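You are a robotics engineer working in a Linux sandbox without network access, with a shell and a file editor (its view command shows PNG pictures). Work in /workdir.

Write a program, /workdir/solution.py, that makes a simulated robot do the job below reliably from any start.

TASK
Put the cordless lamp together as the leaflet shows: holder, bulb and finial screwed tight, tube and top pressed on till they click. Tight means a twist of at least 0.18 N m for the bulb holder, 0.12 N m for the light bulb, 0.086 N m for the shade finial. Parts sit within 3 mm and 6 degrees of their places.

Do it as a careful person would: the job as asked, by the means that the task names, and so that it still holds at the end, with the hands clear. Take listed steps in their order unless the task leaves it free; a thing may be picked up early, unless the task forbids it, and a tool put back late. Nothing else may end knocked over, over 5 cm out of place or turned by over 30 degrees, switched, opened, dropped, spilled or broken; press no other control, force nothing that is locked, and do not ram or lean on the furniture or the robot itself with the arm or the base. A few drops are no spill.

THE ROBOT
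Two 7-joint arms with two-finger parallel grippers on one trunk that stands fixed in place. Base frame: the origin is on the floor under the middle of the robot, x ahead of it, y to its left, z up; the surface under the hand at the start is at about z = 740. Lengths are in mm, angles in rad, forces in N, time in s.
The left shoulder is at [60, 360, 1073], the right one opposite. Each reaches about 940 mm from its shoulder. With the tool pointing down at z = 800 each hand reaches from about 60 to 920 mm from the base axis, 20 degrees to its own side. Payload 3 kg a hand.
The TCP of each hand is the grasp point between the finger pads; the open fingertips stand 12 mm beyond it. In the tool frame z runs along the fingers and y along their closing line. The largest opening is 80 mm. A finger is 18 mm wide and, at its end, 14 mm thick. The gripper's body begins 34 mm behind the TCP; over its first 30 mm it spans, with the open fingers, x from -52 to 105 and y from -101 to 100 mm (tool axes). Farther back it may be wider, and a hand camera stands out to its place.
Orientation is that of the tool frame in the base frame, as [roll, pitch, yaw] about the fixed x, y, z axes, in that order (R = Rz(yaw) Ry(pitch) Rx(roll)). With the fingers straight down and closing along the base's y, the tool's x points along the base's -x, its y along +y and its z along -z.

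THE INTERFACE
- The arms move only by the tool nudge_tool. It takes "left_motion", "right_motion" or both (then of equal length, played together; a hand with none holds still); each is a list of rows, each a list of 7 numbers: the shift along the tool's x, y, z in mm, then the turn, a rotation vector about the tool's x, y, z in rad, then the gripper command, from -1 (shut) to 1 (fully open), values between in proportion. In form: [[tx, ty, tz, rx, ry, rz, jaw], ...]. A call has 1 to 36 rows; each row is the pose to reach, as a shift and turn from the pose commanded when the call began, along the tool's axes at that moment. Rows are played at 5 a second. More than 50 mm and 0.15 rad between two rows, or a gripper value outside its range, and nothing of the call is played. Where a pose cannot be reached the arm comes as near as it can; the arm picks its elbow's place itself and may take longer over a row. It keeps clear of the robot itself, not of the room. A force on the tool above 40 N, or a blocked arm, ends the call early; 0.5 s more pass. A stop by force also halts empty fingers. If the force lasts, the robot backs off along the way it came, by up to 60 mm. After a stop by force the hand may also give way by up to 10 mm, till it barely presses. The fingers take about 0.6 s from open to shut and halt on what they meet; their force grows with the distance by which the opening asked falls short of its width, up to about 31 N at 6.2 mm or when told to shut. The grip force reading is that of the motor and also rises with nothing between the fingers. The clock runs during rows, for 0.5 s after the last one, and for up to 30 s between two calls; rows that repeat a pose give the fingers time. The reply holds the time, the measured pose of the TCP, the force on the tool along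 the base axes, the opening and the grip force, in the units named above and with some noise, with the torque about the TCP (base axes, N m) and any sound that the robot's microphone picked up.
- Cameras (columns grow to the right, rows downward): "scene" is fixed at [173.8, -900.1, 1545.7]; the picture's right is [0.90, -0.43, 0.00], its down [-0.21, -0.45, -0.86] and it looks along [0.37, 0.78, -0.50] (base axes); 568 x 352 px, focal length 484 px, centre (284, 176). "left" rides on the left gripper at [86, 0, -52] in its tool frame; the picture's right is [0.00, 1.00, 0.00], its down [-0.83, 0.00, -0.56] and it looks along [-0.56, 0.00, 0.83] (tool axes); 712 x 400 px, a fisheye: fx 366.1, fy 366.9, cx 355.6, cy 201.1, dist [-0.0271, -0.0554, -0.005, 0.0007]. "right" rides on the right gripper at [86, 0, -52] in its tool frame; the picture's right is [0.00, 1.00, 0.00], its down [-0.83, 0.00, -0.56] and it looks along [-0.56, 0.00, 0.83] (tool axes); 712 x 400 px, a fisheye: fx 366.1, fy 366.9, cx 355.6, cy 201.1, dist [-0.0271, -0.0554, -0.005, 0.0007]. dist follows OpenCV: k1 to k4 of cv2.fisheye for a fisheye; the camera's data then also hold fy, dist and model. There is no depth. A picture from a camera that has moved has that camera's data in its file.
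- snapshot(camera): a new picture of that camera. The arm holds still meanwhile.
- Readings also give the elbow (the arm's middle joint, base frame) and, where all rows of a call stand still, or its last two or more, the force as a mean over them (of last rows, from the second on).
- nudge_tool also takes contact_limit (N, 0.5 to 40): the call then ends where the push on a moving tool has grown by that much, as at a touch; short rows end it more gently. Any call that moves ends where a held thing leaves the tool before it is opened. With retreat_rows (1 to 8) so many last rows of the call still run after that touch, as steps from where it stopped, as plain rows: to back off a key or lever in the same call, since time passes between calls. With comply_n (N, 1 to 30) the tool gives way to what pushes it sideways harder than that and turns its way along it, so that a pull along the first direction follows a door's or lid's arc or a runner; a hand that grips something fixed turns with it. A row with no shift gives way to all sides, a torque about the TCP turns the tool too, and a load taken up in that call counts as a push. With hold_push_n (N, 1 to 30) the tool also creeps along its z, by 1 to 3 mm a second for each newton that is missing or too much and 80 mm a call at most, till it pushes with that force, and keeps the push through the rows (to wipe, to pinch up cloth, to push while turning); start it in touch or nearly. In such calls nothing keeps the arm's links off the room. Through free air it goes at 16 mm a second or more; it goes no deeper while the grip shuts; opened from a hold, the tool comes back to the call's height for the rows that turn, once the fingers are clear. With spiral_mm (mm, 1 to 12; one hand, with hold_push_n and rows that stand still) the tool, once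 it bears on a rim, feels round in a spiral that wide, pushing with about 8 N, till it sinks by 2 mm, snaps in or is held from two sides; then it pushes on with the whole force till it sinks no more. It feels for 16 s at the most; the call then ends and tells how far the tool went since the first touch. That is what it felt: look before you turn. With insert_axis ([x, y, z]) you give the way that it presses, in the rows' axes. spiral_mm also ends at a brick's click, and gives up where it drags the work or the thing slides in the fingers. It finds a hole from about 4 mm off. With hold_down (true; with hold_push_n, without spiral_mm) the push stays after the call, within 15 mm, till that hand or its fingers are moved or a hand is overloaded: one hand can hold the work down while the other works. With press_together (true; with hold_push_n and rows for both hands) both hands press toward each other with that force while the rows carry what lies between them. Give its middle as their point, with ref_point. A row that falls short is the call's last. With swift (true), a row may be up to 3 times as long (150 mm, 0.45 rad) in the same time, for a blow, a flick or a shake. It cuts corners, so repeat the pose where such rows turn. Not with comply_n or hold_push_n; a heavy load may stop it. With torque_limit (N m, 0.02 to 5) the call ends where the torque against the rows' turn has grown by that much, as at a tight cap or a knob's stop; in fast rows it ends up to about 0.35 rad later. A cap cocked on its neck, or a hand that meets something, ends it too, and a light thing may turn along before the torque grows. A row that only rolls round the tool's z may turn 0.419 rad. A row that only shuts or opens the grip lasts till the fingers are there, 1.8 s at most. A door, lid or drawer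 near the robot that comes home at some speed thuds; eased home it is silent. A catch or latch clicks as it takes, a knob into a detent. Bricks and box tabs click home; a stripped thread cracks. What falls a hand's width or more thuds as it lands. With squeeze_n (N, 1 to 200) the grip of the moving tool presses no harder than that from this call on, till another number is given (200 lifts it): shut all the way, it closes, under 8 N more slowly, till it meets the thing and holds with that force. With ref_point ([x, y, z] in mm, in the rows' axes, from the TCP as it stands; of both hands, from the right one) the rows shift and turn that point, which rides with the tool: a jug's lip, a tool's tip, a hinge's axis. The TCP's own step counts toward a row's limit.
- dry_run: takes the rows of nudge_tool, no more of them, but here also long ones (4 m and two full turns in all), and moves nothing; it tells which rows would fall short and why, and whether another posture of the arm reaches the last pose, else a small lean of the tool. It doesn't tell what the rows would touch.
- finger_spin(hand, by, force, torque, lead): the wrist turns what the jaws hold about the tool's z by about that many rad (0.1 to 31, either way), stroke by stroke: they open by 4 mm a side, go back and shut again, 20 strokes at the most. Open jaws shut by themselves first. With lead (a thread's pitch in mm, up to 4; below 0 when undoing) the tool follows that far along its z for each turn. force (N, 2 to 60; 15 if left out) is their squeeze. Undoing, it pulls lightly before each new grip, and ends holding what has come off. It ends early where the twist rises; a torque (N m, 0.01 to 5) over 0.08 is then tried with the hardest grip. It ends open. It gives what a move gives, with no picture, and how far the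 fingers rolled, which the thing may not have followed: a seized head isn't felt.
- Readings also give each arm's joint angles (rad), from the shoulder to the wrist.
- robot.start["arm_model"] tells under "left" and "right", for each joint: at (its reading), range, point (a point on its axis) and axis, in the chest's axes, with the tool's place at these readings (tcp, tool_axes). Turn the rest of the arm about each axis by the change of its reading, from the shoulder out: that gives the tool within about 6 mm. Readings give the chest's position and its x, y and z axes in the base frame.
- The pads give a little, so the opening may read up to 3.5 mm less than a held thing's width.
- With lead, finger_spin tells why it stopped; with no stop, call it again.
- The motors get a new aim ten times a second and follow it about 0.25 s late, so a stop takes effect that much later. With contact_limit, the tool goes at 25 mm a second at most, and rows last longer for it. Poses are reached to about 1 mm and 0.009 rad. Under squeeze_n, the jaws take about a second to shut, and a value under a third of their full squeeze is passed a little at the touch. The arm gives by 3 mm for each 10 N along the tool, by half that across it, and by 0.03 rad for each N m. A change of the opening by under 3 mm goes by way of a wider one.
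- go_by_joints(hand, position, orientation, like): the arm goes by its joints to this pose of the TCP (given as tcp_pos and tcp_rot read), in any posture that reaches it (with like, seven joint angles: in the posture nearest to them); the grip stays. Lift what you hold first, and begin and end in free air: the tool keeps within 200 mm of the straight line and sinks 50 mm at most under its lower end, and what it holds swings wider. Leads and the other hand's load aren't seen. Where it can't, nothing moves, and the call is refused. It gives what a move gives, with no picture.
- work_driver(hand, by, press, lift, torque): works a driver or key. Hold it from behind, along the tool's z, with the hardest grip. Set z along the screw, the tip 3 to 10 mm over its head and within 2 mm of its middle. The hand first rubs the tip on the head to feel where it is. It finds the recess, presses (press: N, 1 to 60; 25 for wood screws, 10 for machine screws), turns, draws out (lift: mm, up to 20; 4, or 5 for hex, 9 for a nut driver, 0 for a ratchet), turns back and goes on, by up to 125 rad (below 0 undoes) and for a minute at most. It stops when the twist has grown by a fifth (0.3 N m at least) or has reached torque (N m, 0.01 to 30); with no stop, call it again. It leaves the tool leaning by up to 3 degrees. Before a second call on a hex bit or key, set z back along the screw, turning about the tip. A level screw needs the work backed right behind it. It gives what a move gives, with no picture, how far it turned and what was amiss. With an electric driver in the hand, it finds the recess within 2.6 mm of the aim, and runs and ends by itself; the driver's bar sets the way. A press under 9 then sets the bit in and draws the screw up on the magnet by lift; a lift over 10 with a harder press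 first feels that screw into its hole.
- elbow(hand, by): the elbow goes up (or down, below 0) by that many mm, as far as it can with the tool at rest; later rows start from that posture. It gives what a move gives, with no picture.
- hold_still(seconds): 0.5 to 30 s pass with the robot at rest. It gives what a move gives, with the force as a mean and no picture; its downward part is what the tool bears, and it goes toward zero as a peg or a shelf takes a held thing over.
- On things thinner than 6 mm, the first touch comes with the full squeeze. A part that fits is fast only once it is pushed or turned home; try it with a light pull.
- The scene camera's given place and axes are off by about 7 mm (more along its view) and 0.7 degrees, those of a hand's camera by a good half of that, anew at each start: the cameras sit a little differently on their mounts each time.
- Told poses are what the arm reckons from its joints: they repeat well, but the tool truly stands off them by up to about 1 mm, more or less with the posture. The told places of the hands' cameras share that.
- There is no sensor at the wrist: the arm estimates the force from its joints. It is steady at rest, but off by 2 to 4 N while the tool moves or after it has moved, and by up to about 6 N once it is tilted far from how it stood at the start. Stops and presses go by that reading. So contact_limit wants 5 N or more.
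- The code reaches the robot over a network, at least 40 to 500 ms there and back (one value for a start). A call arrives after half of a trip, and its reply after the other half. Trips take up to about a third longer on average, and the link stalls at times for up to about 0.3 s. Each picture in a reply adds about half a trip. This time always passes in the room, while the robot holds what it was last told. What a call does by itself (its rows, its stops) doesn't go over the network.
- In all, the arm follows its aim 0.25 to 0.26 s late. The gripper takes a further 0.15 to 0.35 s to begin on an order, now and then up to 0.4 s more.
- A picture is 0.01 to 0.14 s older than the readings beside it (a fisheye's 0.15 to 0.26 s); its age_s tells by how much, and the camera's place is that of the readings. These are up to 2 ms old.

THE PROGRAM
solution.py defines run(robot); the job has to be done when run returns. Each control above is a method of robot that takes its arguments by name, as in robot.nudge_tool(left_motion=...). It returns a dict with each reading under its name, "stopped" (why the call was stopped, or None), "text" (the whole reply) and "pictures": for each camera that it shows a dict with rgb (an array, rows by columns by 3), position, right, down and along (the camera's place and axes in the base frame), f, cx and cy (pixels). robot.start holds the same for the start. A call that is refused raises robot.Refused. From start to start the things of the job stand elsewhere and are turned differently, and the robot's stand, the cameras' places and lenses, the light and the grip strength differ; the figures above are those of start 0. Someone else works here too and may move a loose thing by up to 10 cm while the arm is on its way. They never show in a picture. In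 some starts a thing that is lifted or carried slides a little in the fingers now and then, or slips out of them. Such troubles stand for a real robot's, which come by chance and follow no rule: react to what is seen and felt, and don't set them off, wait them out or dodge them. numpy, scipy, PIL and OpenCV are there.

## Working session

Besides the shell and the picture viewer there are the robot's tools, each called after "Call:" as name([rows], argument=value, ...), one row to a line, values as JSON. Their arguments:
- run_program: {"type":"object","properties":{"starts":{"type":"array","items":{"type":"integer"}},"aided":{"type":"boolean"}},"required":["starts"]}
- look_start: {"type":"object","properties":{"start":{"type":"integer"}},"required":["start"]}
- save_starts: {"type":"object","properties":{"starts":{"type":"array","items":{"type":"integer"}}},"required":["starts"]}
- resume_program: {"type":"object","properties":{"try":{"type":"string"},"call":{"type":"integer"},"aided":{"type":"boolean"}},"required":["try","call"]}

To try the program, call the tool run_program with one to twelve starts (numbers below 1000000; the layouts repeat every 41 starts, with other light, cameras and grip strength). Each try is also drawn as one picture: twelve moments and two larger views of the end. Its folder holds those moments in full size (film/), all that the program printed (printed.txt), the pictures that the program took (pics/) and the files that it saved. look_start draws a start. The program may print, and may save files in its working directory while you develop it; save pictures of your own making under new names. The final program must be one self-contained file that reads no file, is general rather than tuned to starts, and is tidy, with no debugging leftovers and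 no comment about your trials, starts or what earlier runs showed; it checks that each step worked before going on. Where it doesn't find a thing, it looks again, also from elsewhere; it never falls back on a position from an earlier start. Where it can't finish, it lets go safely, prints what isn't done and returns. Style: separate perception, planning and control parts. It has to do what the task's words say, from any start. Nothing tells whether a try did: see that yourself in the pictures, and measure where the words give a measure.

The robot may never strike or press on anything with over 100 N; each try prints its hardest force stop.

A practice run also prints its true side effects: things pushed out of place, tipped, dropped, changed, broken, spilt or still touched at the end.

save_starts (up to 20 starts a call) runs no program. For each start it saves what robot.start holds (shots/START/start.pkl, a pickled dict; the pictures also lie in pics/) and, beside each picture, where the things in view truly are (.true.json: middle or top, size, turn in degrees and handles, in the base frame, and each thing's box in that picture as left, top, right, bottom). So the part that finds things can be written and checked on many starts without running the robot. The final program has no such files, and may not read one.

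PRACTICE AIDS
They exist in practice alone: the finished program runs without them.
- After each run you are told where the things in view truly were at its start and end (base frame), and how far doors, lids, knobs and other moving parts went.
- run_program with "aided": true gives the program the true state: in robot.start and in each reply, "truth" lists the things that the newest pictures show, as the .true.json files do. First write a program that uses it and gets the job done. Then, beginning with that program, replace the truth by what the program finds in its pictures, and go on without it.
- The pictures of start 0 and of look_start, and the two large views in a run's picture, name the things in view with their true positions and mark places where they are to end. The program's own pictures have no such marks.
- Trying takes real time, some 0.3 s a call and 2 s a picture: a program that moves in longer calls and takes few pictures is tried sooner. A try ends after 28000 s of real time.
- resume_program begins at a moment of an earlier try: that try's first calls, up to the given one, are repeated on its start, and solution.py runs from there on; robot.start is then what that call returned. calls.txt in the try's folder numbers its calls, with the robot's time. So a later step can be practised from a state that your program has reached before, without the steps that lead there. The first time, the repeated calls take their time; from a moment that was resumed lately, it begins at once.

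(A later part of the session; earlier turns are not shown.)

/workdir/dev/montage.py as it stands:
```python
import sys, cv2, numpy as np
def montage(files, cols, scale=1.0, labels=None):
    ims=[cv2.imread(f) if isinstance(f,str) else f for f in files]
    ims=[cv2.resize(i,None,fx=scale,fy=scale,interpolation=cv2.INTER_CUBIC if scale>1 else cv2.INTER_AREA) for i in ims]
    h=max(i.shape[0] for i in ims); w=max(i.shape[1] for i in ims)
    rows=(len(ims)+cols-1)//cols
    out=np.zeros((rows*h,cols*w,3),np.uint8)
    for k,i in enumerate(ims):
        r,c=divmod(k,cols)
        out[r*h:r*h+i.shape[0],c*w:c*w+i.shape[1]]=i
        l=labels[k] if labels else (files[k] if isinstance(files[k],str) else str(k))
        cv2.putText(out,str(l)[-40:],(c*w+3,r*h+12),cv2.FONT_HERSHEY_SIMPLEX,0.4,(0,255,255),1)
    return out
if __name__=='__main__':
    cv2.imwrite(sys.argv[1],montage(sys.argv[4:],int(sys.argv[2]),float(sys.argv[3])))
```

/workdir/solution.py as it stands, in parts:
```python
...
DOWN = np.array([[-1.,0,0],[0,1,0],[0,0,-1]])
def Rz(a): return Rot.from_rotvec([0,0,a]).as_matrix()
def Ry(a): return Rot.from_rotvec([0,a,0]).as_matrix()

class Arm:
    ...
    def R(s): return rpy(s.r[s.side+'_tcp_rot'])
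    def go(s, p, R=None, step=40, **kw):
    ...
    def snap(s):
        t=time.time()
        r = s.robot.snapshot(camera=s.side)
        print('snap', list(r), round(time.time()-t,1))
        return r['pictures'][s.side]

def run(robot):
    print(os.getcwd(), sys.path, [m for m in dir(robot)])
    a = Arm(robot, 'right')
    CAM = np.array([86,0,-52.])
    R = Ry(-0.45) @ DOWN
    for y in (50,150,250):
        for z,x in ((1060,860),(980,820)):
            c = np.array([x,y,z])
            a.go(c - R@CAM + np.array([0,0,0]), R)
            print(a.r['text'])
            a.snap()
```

```bash
cd /workdir; python3 -c "
import json,pickle,numpy as np
for s in range(20):
    T={}
    for c in ['scene','right','left']:
        for t in json.load(open(f'shots/{s}/pics/000_{c}.true.json'))['things']: T[t['name']]=t
    d=pickle.load(open(f'shots/{s}/start.pkl','rb'))
    print(s,d['left_tcp_pos'],d['right_tcp_pos'],d['right_tcp_rot'],d['chest position'], 'foot',T.get('lamp foot',{}).get('centre'),'shade',T.get('lamp shade',{}).get('centre'),T.get('lamp shade',{}).get('yaw'),'leaf',T.get('leaflet',{}).get('centre'),T.get('leaflet',{}).get('size'), d['pictures']['scene']['position'], d['pictures']['right']['f'])
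    print('     ',[n for n in T if n not in ('bulb holder','gallery dish','lamp foot','lamp shade','light bulb','opal tube','pear vase','round bead','seat disc','shade finial','spacer ring','studded top')], set(t['foot_top_z'][0] for t in T.values()))
"
```

```text
0 [405.6, 325.9, 1068.7] [558.5, 2.2, 1040.2] [3.141, -0.002, 3.14] [0.0, 0.2, 1073.2] foot [778.0, 150.0, 816.0] shade [874.0, -197.0, 794.0] 177.0 leaf None None [ 173.8 -900.1 1545.7] 366.1
      [] {740.0}
1 [636.3, 252.2, 1033.0] [491.9, -214.2, 991.7] [-3.141, 0.0, 3.141] [0.0, 0.1, 1073.0] foot [778.0, -50.0, 816.0] shade [870.0, -355.0, 794.0] -70.0 leaf None None [ 470.4 -794.9 1414.1] 366.1
      [] {740.0}
2 [485.2, 362.2, 1062.7] [442.7, -531.9, 1007.1] [3.142, -0.002, 3.14] [-0.1, 0.1, 1073.1] foot None shade [723.0, -234.0, 794.0] -98.0 leaf None None [  181.7 -1007.5  1769.8] 366.1
      ['espresso spoon', 'espresso cup', 'sugar pot'] {752.0, 740.0}
3 [580.3, 320.6, 1051.6] [566.4, -217.3, 1072.3] [-3.141, 0.0, 3.138] [-0.0, 0.1, 1073.0] foot [678.0, 0.0, 816.0] shade [750.0, -327.0, 794.0] -167.0 leaf None None [ 192.5 -724.  1395.1] 366.1
      ['espresso cup'] {740.0}
4 [463.9, 282.6, 1064.7] [545.5, -199.3, 1028.4] [3.142, -0.002, -3.141] [0.0, 0.0, 1073.0] foot [678.0, -50.0, 816.0] shade [738.0, -325.0, 794.0] -90.0 leaf None None [ 392.2   32.8 1819.2] 366.1
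      ['espresso cup'] {740.0}
5 [545.2, 436.7, 1008.6] [407.8, -43.8, 1057.6] [-3.142, 0.0, -3.142] [0.1, -0.0, 1072.9] foot None shade [713.0, -181.0, 794.0] -82.0 leaf None None [ 443.5 -464.3 1598.2] 366.1
      [] {740.0}
6 [555.5, 238.7, 1090.8] [600.6, -134.8, 984.7] [-3.142, 0.0, 3.14] [0.0, -0.1, 1073.0] foot [678.0, 50.0, 816.0] shade [738.0, -225.0, 794.0] -90.0 leaf [937.0, 50.0, 873.0] [420.0, 193.0, 265.0] [ 117.4 -768.4 1112.1] 366.1
      ['espresso cup', 'leaflet', 'sugar pot lid'] {740.0}
7 [617.6, 298.2, 994.9] [505.8, -179.2, 1018.7] [3.141, -0.001, 3.14] [0.0, -0.1, 1073.2] foot [678.0, 0.0, 816.0] shade [676.0, -248.0, 794.0] -88.0 leaf [923.0, 54.0, 873.0] [420.0, 193.0, 265.0] [ 225.7 -127.4 2188.8] 366.1
      ['leaflet', 'espresso cup'] {740.0}
8 [443.9, 503.9, 995.2] [483.3, -43.9, 1027.3] [3.141, 0.0, 3.14] [0.0, 0.1, 1073.2] foot [678.0, 150.0, 816.0] shade [824.0, -205.0, 794.0] 19.0 leaf None None [   87.7 -1010.9  1230.6] 366.1
      ['espresso cup'] {740.0}
9 [591.1, 223.1, 983.9] [524.1, -181.5, 1086.4] [3.142, 0.0, 3.14] [-0.1, -0.2, 1072.8] foot [728.0, -50.0, 816.0] shade [829.0, -394.0, 794.0] -83.0 leaf None None [-100.4 -838.5 1629. ] 366.1
      [] {740.0}
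10 [461.6, 381.0, 1089.2] [595.3, -136.8, 1003.2] [3.142, 0.0, 3.141] [0.2, -0.1, 1073.1] foot [678.0, 50.0, 816.0] shade [716.0, -258.0, 794.0] 165.0 leaf [937.0, 50.0, 873.0] [420.0, 193.0, 265.0] [ 240.3  243.1 1873.8] 366.1
      ['espresso cup', 'leaflet'] {740.0}
11 [478.6, 359.5, 1000.0] [479.6, -74.1, 1048.7] [-3.141, 0.003, 3.141] [-0.0, -0.2, 1073.1] foot [728.0, 150.0, 816.0] shade [751.0, -141.0, 794.0] -92.0 leaf None None [   42.1 -1086.1  1866.4] 366.1
      [] {740.0}
12 [546.2, 436.0, 1079.3] [663.7, -104.7, 1063.9] [-3.142, 0.0, 3.142] [0.0, 0.1, 1073.0] foot [728.0, 100.0, 816.0] shade [927.0, -242.0, 794.0] -7.0 leaf [987.0, 100.0, 873.0] [420.0, 193.0, 265.0] [ 312.7  118.9 1818.9] 366.1
      ['espresso cup', 'leaflet'] {740.0}
13 [591.9, 331.2, 1090.0] [602.9, -167.9, 1062.6] [3.141, 0.0, 3.14] [0.2, 0.0, 1073.1] foot [678.0, -50.0, 816.0] shade [709.0, -347.0, 794.0] 144.0 leaf [937.0, -50.0, 873.0] [420.0, 193.0, 265.0] [  56.1 -651.7 1434.2] 366.1
      ['leaflet'] {740.0}
14 [478.1, 407.0, 995.5] [528.0, -7.5, 1014.2] [-3.141, 0.0, 3.141] [0.0, 0.1, 1073.0] foot [678.0, 150.0, 816.0] shade [712.0, -152.0, 794.0] -168.0 leaf None None [ 409.4 -100.7 1780.7] 366.1
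      ['espresso cup'] {740.0}
15 [525.6, 286.6, 1067.8] [600.4, -171.7, 996.0] [-3.141, 0.0, 3.142] [-0.0, -0.1, 1073.0] foot [678.0, 50.0, 816.0] shade [707.0, -258.0, 794.0] -71.0 leaf [937.0, 50.0, 873.0] [420.0, 193.0, 265.0] [  220.6 -1020.5  1574.9] 366.1
      ['espresso cup', 'sugar pot lid', 'leaflet', 'espresso spoon'] {752.0, 740.0}
16 [532.3, 284.3, 1042.0] [634.7, -232.2, 984.9] [3.141, 0.0, 3.14] [0.0, -0.1, 1073.2] foot [678.0, 0.0, 816.0] shade [806.0, -291.0, 794.0] -100.0 leaf [881.0, 54.0, 873.0] [420.0, 193.0, 265.0] [  44.4 -631.2 1407.6] 366.1
      ['espresso cup', 'sugar pot lid', 'leaflet', 'espresso spoon'] {752.0, 740.0}
17 [414.5, 321.5, 1017.5] [478.1, -80.8, 992.8] [-3.14, 0.0, 3.141] [-0.1, 0.1, 1073.0] foot [728.0, 100.0, 816.0] shade [753.0, -212.0, 794.0] -156.0 leaf None None [ 382.2 -707.3 1393.9] 366.1
      ['espresso cup'] {740.0}
18 [578.4, 354.9, 1038.8] [669.1, -158.1, 1001.2] [3.141, -0.002, 3.142] [0.1, -0.1, 1073.0] foot [678.0, 50.0, 816.0] shade [731.0, -295.0, 794.0] -94.0 leaf [937.0, 50.0, 873.0] [420.0, 193.0, 265.0] [ 232.9  167.2 1781.4] 366.1
      ['espresso cup', 'leaflet', 'sugar pot lid'] {740.0}
19 [461.4, 278.2, 1067.1] [567.6, -185.5, 998.7] [-3.141, 0.0, 3.142] [0.0, -0.2, 1072.9] foot [728.0, -50.0, 816.0] shade [688.0, -380.0, 794.0] -87.0 leaf None None [ 451.4   20.4 1834.3] 366.1
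      ['espresso cup'] {740.0}
```

```bash
cd /workdir; python3 - <<'E'
s=open('solution.py').read()
i=s.index("    R = Ry(-0.45)")
s=s[:i]+'''    R = Ry(-0.45) @ DOWN
    for y,z,x in ((-180,1040,790),(-50,1040,790),(60,1040,790),(60,960,750),(-50,960,750),(-180,960,750)):
        c = np.array([x,y,z])
        a.go(c - R@CAM + np.array([0,0,0]), R)
        print(a.r['text'])
        a.snap()
'''
open('solution.py','w').write(s)
E
```

```text
(no output)
```

Call:
run_program(starts=[13], aided=true)

```text
start 13: the program ran to its end; ended at 10 s after 12 calls; force stops 0; side effects: none; picture: runs/002_start13/film.png
truly, at the start (base frame, mm): seat disc middle [481.0, -127.0, 747.0], turned 140.0 degrees; pear vase middle [554.0, 226.0, 769.0], turned 123.0 degrees; spacer ring middle [841.0, 282.0, 745.0], turned 31.0 degrees; round bead middle [604.0, 108.0, 757.0], turned -61.0 degrees; gallery dish middle [650.0, 355.0, 747.0], turned -22.0 degrees; lamp shade middle [709.0, -347.0, 794.0], turned 144.0 degrees; bulb holder middle [643.0, 209.0, 756.0], turned -72.0 degrees; light bulb middle [495.0, -208.0, 770.0], turned 139.0 degrees; opal tube middle [650.0, -173.0, 785.0], turned 6.0 degrees; studded top middle [427.0, -376.0, 762.0], turned -108.0 degrees; shade finial middle [389.0, -206.0, 754.0], turned -97.0 degrees; lamp foot middle [678.0, -50.0, 816.0], turned -90.0 degrees; leaflet middle [937.0, -50.0, 873.0], turned -90.0 degrees
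truly, at the end (base frame, mm): seat disc middle [481.0, -127.0, 747.0], turned 140.0 degrees; pear vase middle [554.0, 226.0, 769.0], turned 123.0 degrees; spacer ring middle [841.0, 282.0, 745.0], turned 31.0 degrees; round bead middle [604.0, 108.0, 757.0], turned -61.0 degrees; gallery dish middle [650.0, 355.0, 747.0], turned -22.0 degrees; lamp shade middle [709.0, -347.0, 794.0], turned 144.0 degrees; bulb holder middle [643.0, 209.0, 756.0], turned -72.0 degrees; light bulb middle [495.0, -208.0, 770.0], turned 139.0 degrees; opal tube middle [650.0, -173.0, 785.0], turned 6.0 degrees; studded top middle [427.0, -376.0, 762.0], turned -108.0 degrees; shade finial middle [389.0, -206.0, 754.0], turned -97.0 degrees; leaflet middle [937.0, -50.0, 873.0], turned -90.0 degrees; lamp foot middle [678.0, -50.0, 816.0], turned -90.0 degrees; espresso cup middle [660.0, -550.0, 768.0], turned -90.0 degrees
: [0.044, -0.058, 0.009, 2.087, 0.0, 1.114, 0.052]
left_elbow: [124.0, 355.9, 1393.0]
right_tcp_pos: [870.7, -21.4, 999.2]
right_tcp_rot: [3.138, 0.452, 3.14]
right_force: [1.2, 0.1, 0.2]
right_torque: [-0.06, 0.16, 0.21]
right_gripper_width: 80.0
right_grasp_force: 0.0
right_joint angles: [0.438, 1.236, -0.042, 0.415, -0.162, 1.082, 0.482]
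right_elbow: [356.0, -224.9, 1099.0]
right hand out of reach, approached as far as the arm can: row 3 (row 3: the arm is stretched; short by 33.0 mm and 0.0 rad)
right joints allow a turn about the tool's z of: [1.571, -4.189]
chest position: [0.2, 0.0, 1073.1]
chest axes: [[1.0, 0.0, 0.0], [0.0, 1.0, 0.0], [0.0, 0.0, 1.0]]
snap ['stopped', 'text', 'taken', 'truth', 'pictures'] 1.4
go [850. -50. 951.] -> [850.2 -49.9 950.6] None [] 1.2
clock: 8.3
left_tcp_pos: [591.9, 331.4, 1090.0]
left_tcp_rot: [3.141, -0.002, -3.141]
left_force: [-0.8, -1.3, -1.6]
left_torque: [0.13, -0.12, 0.03]
left_gripper_width: 80.0
left_grasp_force: 0.0
left_joint angles: [0.044, -0.058, 0.009, 2.087, 0.0, 1.114, 0.052]
left_elbow: [124.0, 355.9, 1393.0]
right_tcp_pos: [850.2, -49.9, 950.6]
right_tcp_rot: [3.138, 0.454, 3.14]
right_force: [2.2, -1.5, 1.6]
right_torque: [0.0, 0.3, 0.36]
right_gripper_width: 80.0
right_grasp_force: 0.1
right_joint angles: [0.426, 0.934, -0.049, 1.086, -0.202, 0.714, 0.531]
right_elbow: [337.9, -239.0, 1195.0]
right joints allow a turn about the tool's z of: [1.745, -4.363]
chest position: [0.2, 0.0, 1073.1]
chest axes: [[1.0, -0.0001, -0.0001], [0.0001, 1.0, 0.0], [0.0001, 0.0, 1.0]]
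snap ['stopped', 'text', 'taken', 'truth', 'pictures'] 1.4
go [ 850. -180.  951.] -> [ 850.2 -180.4  950.7] None [] 1.4
clock: 10.1
left_tcp_pos: [591.9, 331.2, 1090.1]
left_tcp_rot: [3.141, -0.002, 3.14]
left_force: [-0.3, -0.8, -0.8]
left_torque: [0.08, -0.08, 0.0]
left_gripper_width: 80.0
left_grasp_force: 0.0
left_joint angles: [0.044, -0.058, 0.009, 2.087, 0.0, 1.114, 0.052]
left_elbow: [124.0, 355.9, 1393.0]
right_tcp_pos: [850.2, -180.4, 950.7]
right_tcp_rot: [-3.137, 0.448, -3.14]
right_force: [1.2, -1.2, -0.4]
right_torque: [-0.08, 0.23, 0.01]
right_gripper_width: 80.0
right_grasp_force: 0.1
right_joint angles: [0.251, 0.763, -0.024, 1.393, -0.169, 0.557, 0.36]
right_elbow: [329.8, -292.9, 1244.0]
right joints allow a turn about the tool's z of: [2.094, -4.363]
chest position: [0.2, -0.1, 1073.1]
chest axes: [[1.0, -0.0001, 0.0], [0.0001, 1.0, 0.0], [0.0, 0.0, 1.0]]
snap ['stopped', 'text', 'taken', 'truth', 'pictures'] 1.7
```

```bash
cd /workdir; ls -R runs/002_start13 | head -60; head -30 runs/002_start13/printed.txt; cat runs/002_start13/calls.txt; python3 - <<'E'
import cv2,glob,sys
sys.path.insert(0,'dev')
from montage import montage
fs=sorted(glob.glob('runs/002_start13/pics/*right.png'))
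print(fs)
cv2.imwrite('view/a.png',montage([cv2.rotate(cv2.imread(f),cv2.ROTATE_180) for f in fs[-6:]],2,1.3))
E
```

```text
runs/002_start13:
calls.txt
film
film.png
pics
printed.txt
solution.py

runs/002_start13/film:
00_0s.png
01_0s.png
02_5s.png
03_5s.png
04_5s.png
05_5s.png
06_10s.png
07_10s.png
08_10s.png
09_10s.png
10_10s.png
11_10s.png

runs/002_start13/pics:
000_left.json
000_left.png
000_right.json
000_right.png
000_scene.json
000_scene.png
002_right.json
002_right.png
004_right.json
004_right.png
007_right.json
007_right.png
009_right.json
009_right.png
011_right.json
011_right.png
014_right.json
014_right.png
go [ 890. -180. 1031.] -> [ 889.8 -180.  1030.1] None [] 2.0
clock: 2.4
left_tcp_pos: [592.0, 331.3, 1089.9]
left_tcp_rot: [3.141, -0.002, -3.141]
left_force: [0.3, -1.9, -1.6]
left_torque: [0.23, -0.04, -0.04]
left_gripper_width: 80.0
left_grasp_force: 0.1
left_joint angles: [0.044, -0.058, 0.009, 2.087, 0.0, 1.114, 0.052]
left_elbow: [124.0, 355.9, 1393.0]
right_tcp_pos: [889.8, -180.0, 1030.1]
right_tcp_rot: [-3.137, 0.447, -3.138]
right_force: [1.1, -0.3, 0.6]
right_torque: [-0.15, 0.22, 0.25]
right_gripper_width: 80.0
right_grasp_force: 0.0
right_joint angles: [0.223, 0.848, 0.009, 1.035, -0.148, 0.827, 0.302]
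right_elbow: [344.1, -294.9, 1220.0]
right joints allow a turn about the tool's z of: [1.92, -4.189]
chest position: [0.3, 0.0, 1073.1]
chest axes: [[1.0, 0.0, -0.0001], [0.0, 1.0, 0.0], [0.0001, 0.0, 1.0]]
snap ['stopped', 'text', 'taken', 'truth', 'pictures'] 1.5
go [ 890.  -50. 1031.] -> [ 889.2  -76.9 1031. ] None [] 1.5
clock: 4.1
left_tcp_pos: [591.6, 331.7, 1090.1]
left_tcp_rot: [3.141, 0.0, -3.141]
left_force: [0.0, -1.8, -1.8]
left_torque: [0.2, -0.07, 0.0]
left_gripper_width: 80.0
1 2.4 s nudge_tool
2 2.5 s snapshot
3 4.1 s nudge_tool
4 4.2 s snapshot
5 5.1 s nudge_tool
6 5.2 s snapshot
7 6.7 s nudge_tool
8 6.8 s snapshot
9 8.3 s nudge_tool
10 8.4 s snapshot
11 10.1 s nudge_tool
12 10.2 s snapshot
['runs/002_start13/pics/000_right.png', 'runs/002_start13/pics/002_right.png', 'runs/002_start13/pics/004_right.png', 'runs/002_start13/pics/007_right.png', 'runs/002_start13/pics/009_right.png', 'runs/002_start13/pics/011_right.png', 'runs/002_start13/pics/014_right.png']
```

View /workdir/view/a.png

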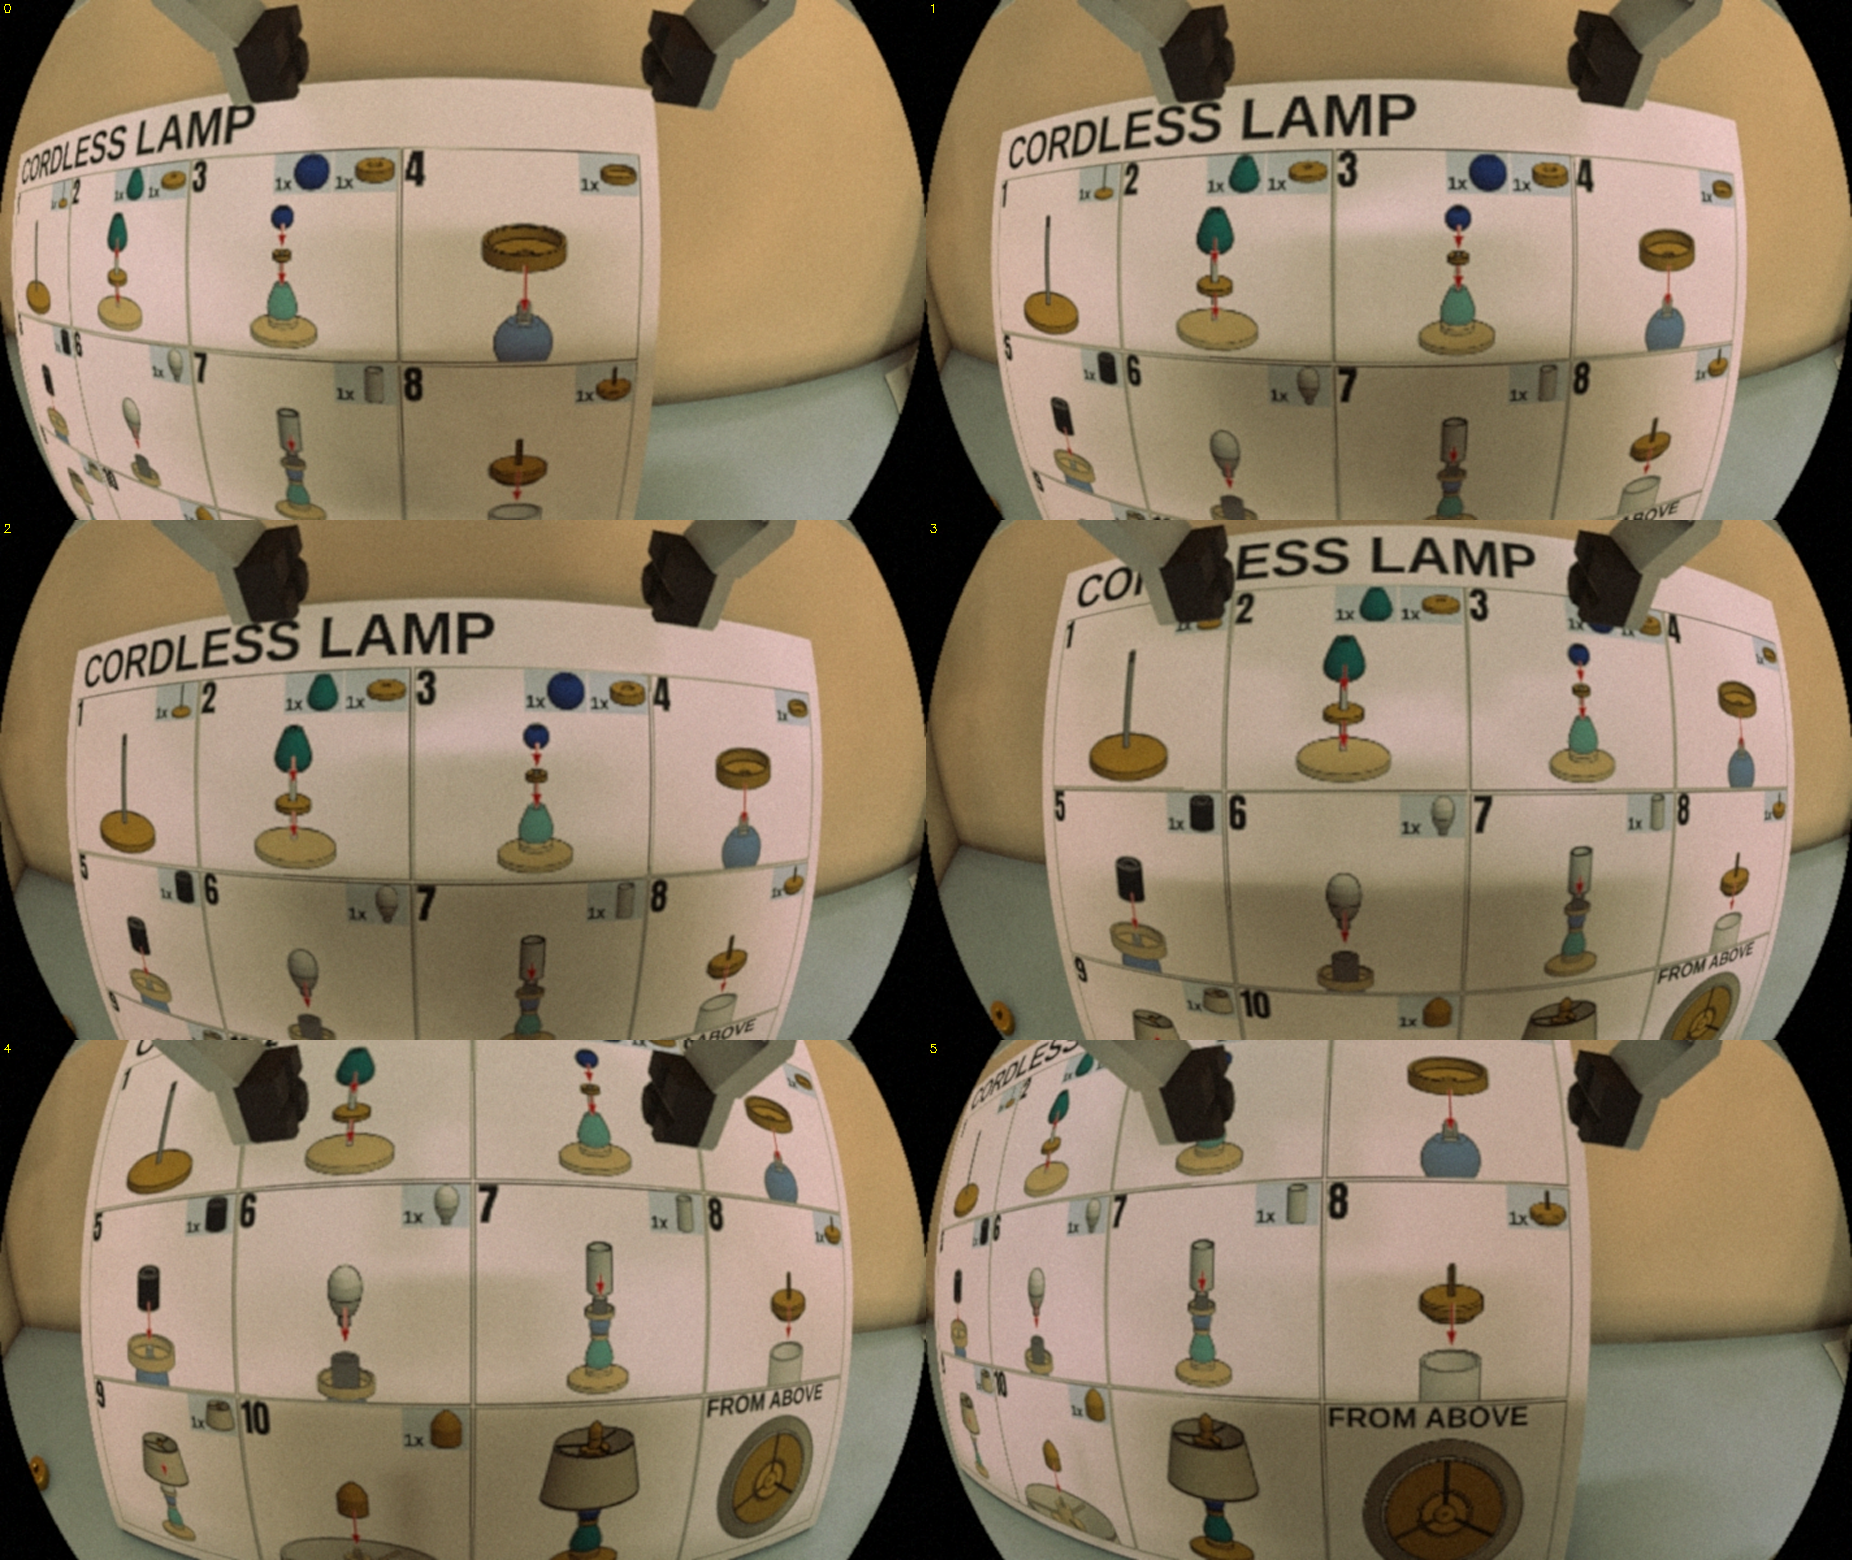

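View /workdir/runs/002_start13/film.png

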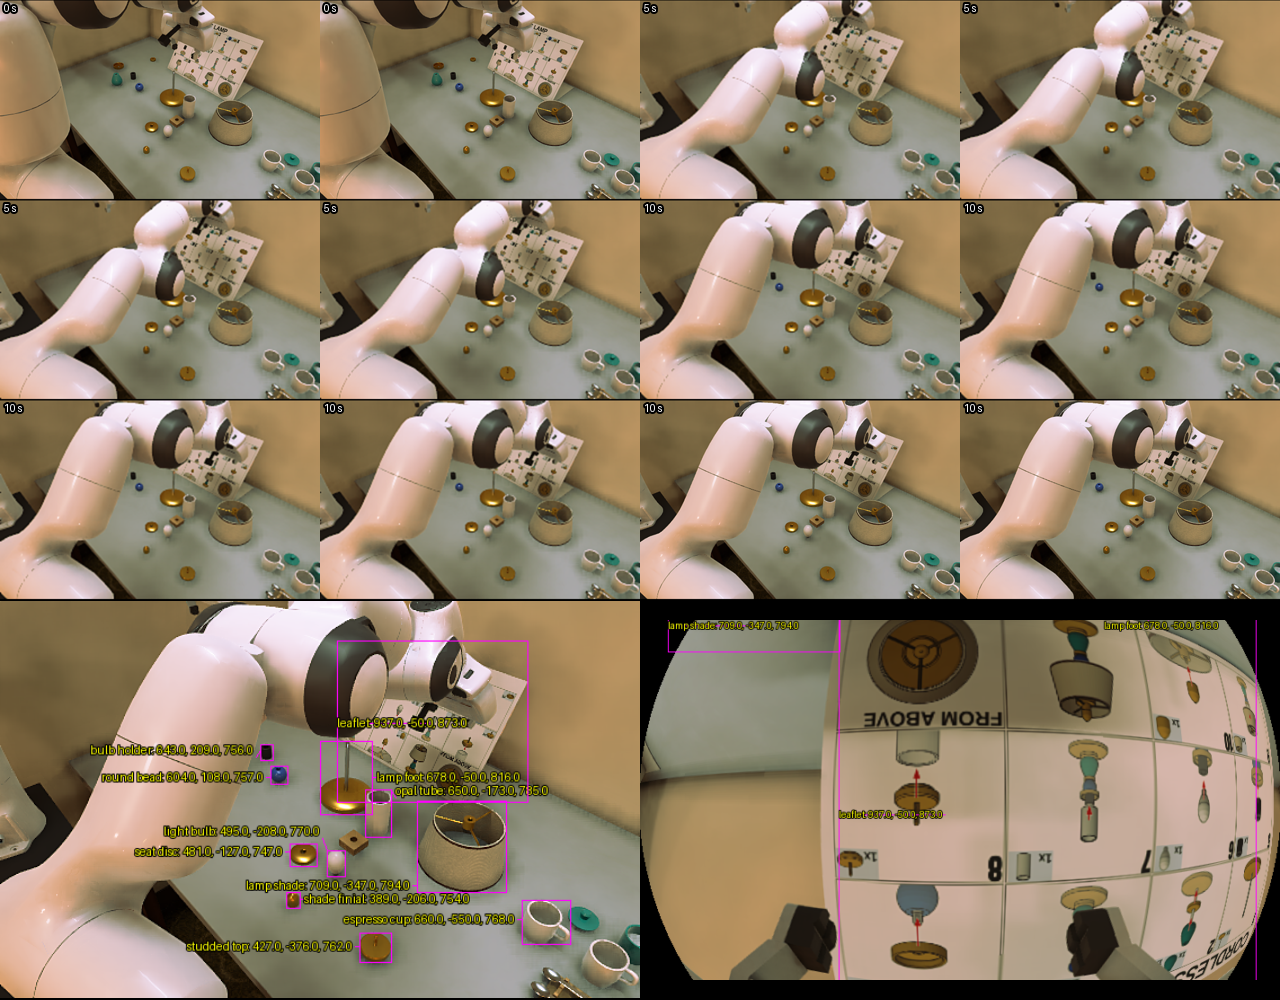

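```bash
cd /workdir; python3 - <<'E'
s=open('solution.py').read()
i=s.index("def run(robot)")
open('dev/base.py','w').write(s[:i])
s=s[:i]+'''
def run(robot):
    T={}
    print(type(robot.start['truth']), str(robot.start['truth'])[:600])
    tr=robot.start['truth']
    for t in (tr['things'] if isinstance(tr,dict) and 'things' in tr else tr): T[t['name']]=t
    log=[]
    for side,names in (('right',['lamp shade','opal tube','light bulb','seat disc','shade finial','studded top','lamp foot']),('left',['round bead','pear vase','bulb holder','gallery dish','spacer ring'])):
        a=Arm(robot,side)
        for n in names:
            t=T[n]; x,y,_=t['centre']; top=t['foot_top_z'][1]
            a.go([a.p[0],a.p[1],990]); a.go([x,y,990],DOWN)
            h=top+25 
            if n not in('lamp shade','lamp foot'): h=max(h,800)
            if n in ('seat disc','light bulb'): h=830
            for yaw,hh in ((0,h+60),(0,h),(-0.9,h+30),(0.9,h+30)):
                a.go([x,y,hh],Rz(yaw)@DOWN)
                p=a.snap(); p=dict(p); p.update(name=n,tcp=a.p,R=a.R,side=side,q=a.r[side+'_joint angles'])
                log.append(p)
        a.go([a.p[0],a.p[1],1050],DOWN); a.go([450,-350 if side=='right' else 350,1050],DOWN)
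    pickle.dump(log,open('log.pkl','wb'))
'''
open('solution.py','w').write(s)
E
```

```text
(no output)
```

Call:
run_program(starts=[13], aided=true)

```text
start 13: the program ran to its end; ended at 168 s after 124 calls; force stops 0; side effects: none; picture: runs/003_start13/film.png
truly, at the start (base frame, mm): seat disc middle [481.0, -127.0, 747.0], turned 140.0 degrees; pear vase middle [554.0, 226.0, 769.0], turned 123.0 degrees; spacer ring middle [841.0, 282.0, 745.0], turned 31.0 degrees; round bead middle [604.0, 108.0, 757.0], turned -61.0 degrees; gallery dish middle [650.0, 355.0, 747.0], turned -22.0 degrees; lamp shade middle [709.0, -347.0, 794.0], turned 144.0 degrees; bulb holder middle [643.0, 209.0, 756.0], turned -72.0 degrees; light bulb middle [495.0, -208.0, 770.0], turned 139.0 degrees; opal tube middle [650.0, -173.0, 785.0], turned 6.0 degrees; studded top middle [427.0, -376.0, 762.0], turned -108.0 degrees; shade finial middle [389.0, -206.0, 754.0], turned -97.0 degrees; lamp foot middle [678.0, -50.0, 816.0], turned -90.0 degrees; leaflet middle [937.0, -50.0, 873.0], turned -90.0 degrees
truly, at the end (base frame, mm): seat disc middle [481.0, -127.0, 747.0], turned 140.0 degrees; pear vase middle [554.0, 226.0, 769.0], turned 123.0 degrees; spacer ring middle [841.0, 282.0, 745.0], turned 31.0 degrees; round bead middle [604.0, 108.0, 757.0], turned -61.0 degrees; gallery dish middle [650.0, 355.0, 747.0], turned -22.0 degrees; lamp shade middle [709.0, -347.0, 794.0], turned 144.0 degrees; bulb holder middle [643.0, 209.0, 756.0], turned -72.0 degrees; light bulb middle [495.0, -208.0, 770.0], turned 139.0 degrees; opal tube middle [702.0, -225.0, 785.0], turned 6.0 degrees; studded top middle [427.0, -376.0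, 762.0], turned -108.0 degrees; shade finial middle [389.0, -206.0, 754.0], turned -97.0 degrees; espresso cup middle [660.0, -550.0, 768.0], turned -90.0 degrees; espresso spoon middle [557.0, -637.0, 755.0], turned -90.0 degrees; espresso spoon middle [593.0, -637.0, 755.0], turned -90.0 degrees
.5
go [604. 108. 830.] -> [603.6 107.7 830.1] None [] 2.9
snap ['stopped', 'text', 'taken', 'truth', 'pictures'] 1.8
go [604. 108. 990.] -> [604.1 107.1 990.3] None [] 1.2
go [554. 226. 990.] -> [554.4 226.2 989.5] None [] 1.6
go [554. 226. 883.] -> [554.7 226.8 883.4] None [] 1.1
snap ['stopped', 'text', 'taken', 'truth', 'pictures'] 1.4
go [554. 226. 823.] -> [554.  225.6 823.4] None [] 1.1
snap ['stopped', 'text', 'taken', 'truth', 'pictures'] 1.6
go [554. 226. 853.] -> [554.3 225.6 852.4] None [] 1.6
snap ['stopped', 'text', 'taken', 'truth', 'pictures'] 1.5
go [554. 226. 853.] -> [553.5 226.  853.1] None [] 2.7
snap ['stopped', 'text', 'taken', 'truth', 'pictures'] 1.7
go [554. 226. 990.] -> [553.9 226.8 990.7] None [] 1.2
go [643. 209. 990.] -> [643.7 208.5 989.1] None [] 1.6
go [643. 209. 860.] -> [642.8 209.4 860.1] None [] 1.1
snap ['stopped', 'text', 'taken', 'truth', 'pictures'] 1.4
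go [643. 209. 800.] -> [643.1 208.5 800.7] None [] 1.0
snap ['stopped', 'text', 'taken', 'truth', 'pictures'] 1.7
go [643. 209. 830.] -> [643.1 209.2 829. ] None [] 1.8
snap ['stopped', 'text', 'taken', 'truth', 'pictures'] 1.5
go [643. 209. 830.] -> [643.  208.4 830.2] None [] 2.5
snap ['stopped', 'text', 'taken', 'truth', 'pictures'] 1.4
go [643. 208. 990.] -> [643.2 209.2 990.6] None [] 1.2
go [650. 355. 990.] -> [649.7 355.1 989.4] None [] 2.3
go [650. 355. 860.] -> [649.5 354.4 859.6] None [] 1.3
snap ['stopped', 'text', 'taken', 'truth', 'pictures'] 1.4
go [650. 355. 800.] -> [649.6 354.6 800. ] None [] 1.0
snap ['stopped', 'text', 'taken', 'truth', 'pictures'] 1.5
go [650. 355. 830.] -> [649.7 355.3 830. ] None [] 1.9
snap ['stopped', 'text', 'taken', 'truth', 'pictures'] 1.8
go [650. 355. 830.] -> [650.  355.2 830.4] None [] 2.7
snap ['stopped', 'text', 'taken', 'truth', 'pictures'] 1.5
go [650. 355. 990.] -> [649.8 354.6 989.7] None [] 1.3
go [841. 282. 990.] -> [840.9 282.3 990.3] None [] 1.8
go [841. 282. 860.] -> [841.8 281.9 859.8] None [] 1.9
snap ['stopped', 'text', 'taken', 'truth', 'pictures'] 1.5
go [841. 282. 800.] -> [840.8 282.3 800.3] None [] 1.0
snap ['stopped', 'text', 'taken', 'truth', 'pictures'] 1.4
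go [841. 282. 830.] -> [841.2 282.1 830.5] None [] 1.6
snap ['stopped', 'text', 'taken', 'truth', 'pictures'] 1.5
go [841. 282. 830.] -> [841.3 282.2 830.4] None [] 2.6
snap ['stopped', 'text', 'taken', 'truth', 'pictures'] 1.8
go [ 841.  282. 1050.] -> [ 840.6  282.1 1042. ] None [] 2.1
go [ 450  350 1050] -> [ 450.   350.  1049.9] None [] 2.6
```

```bash
cd /workdir; head -c 900 runs/003_start13/printed.txt; python3 - <<'E'
import cv2,glob,sys,pickle
sys.path.insert(0,'dev')
from montage import montage
L=pickle.load(open('runs/003_start13/log.pkl','rb'))
print(L[0].keys())
ims=[p['rgb'][...,::-1].copy() for p in L]
lab=[f"{i} {p['name']} {p['tcp']}" for i,p in enumerate(L)]
cv2.imwrite('view/a.png',montage(ims[:16],4,0.7,lab[:16]))
cv2.imwrite('view/b.png',montage(ims[16:32],4,0.7,lab[16:32]))
cv2.imwrite('view/c.png',montage(ims[32:],4,0.7,lab[32:]))
E
```

```text
<class 'list'> [{'name': 'seat disc', 'centre': [481.0, -127.0, 747.0], 'size': [54.0, 51.0, 13.0], 'yaw': 140.0, 'tilt': 0, 'foot_top_z': [740.0, 753.0]}, {'name': 'pear vase', 'centre': [554.0, 226.0, 769.0], 'size': [57.0, 54.0, 58.0], 'yaw': 123.0, 'tilt': 0, 'foot_top_z': [740.0, 798.0]}, {'name': 'spacer ring', 'centre': [841.0, 282.0, 745.0], 'size': [34.0, 32.0, 11.0], 'yaw': 31.0, 'tilt': 0, 'foot_top_z': [740.0, 751.0]}, {'name': 'round bead', 'centre': [604.0, 108.0, 757.0], 'size': [42.0, 40.0, 34.0], 'yaw': -61.0, 'tilt': 0, 'foot_top_z': [740.0, 774.0]}, {'name': 'gallery dish', 'centre': [650.
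go [ 603. -168.  990.] -> [ 602.5 -167.8  990.3] None [] 1.1
go [ 709. -347.  990.] -> [ 709.2 -347.3  989.9] None [] 1.7
go [ 709. -347.  933.] -> [ 708.9 -346.4  932.8] None [] 0.9
snap ['stopped', 'text', 'taken', 'truth', 'pictures'] 1.7
go [ 709. -347.  873.] -> [ 709.7 -347.2  dict_keys(['position', 'right', 'down', 'along', 'f', 'cx', 'cy', 'fy', 'dist', 'model', 'age_s', 'rgb', 'name', 'tcp', 'R', 'side', 'q'])
```

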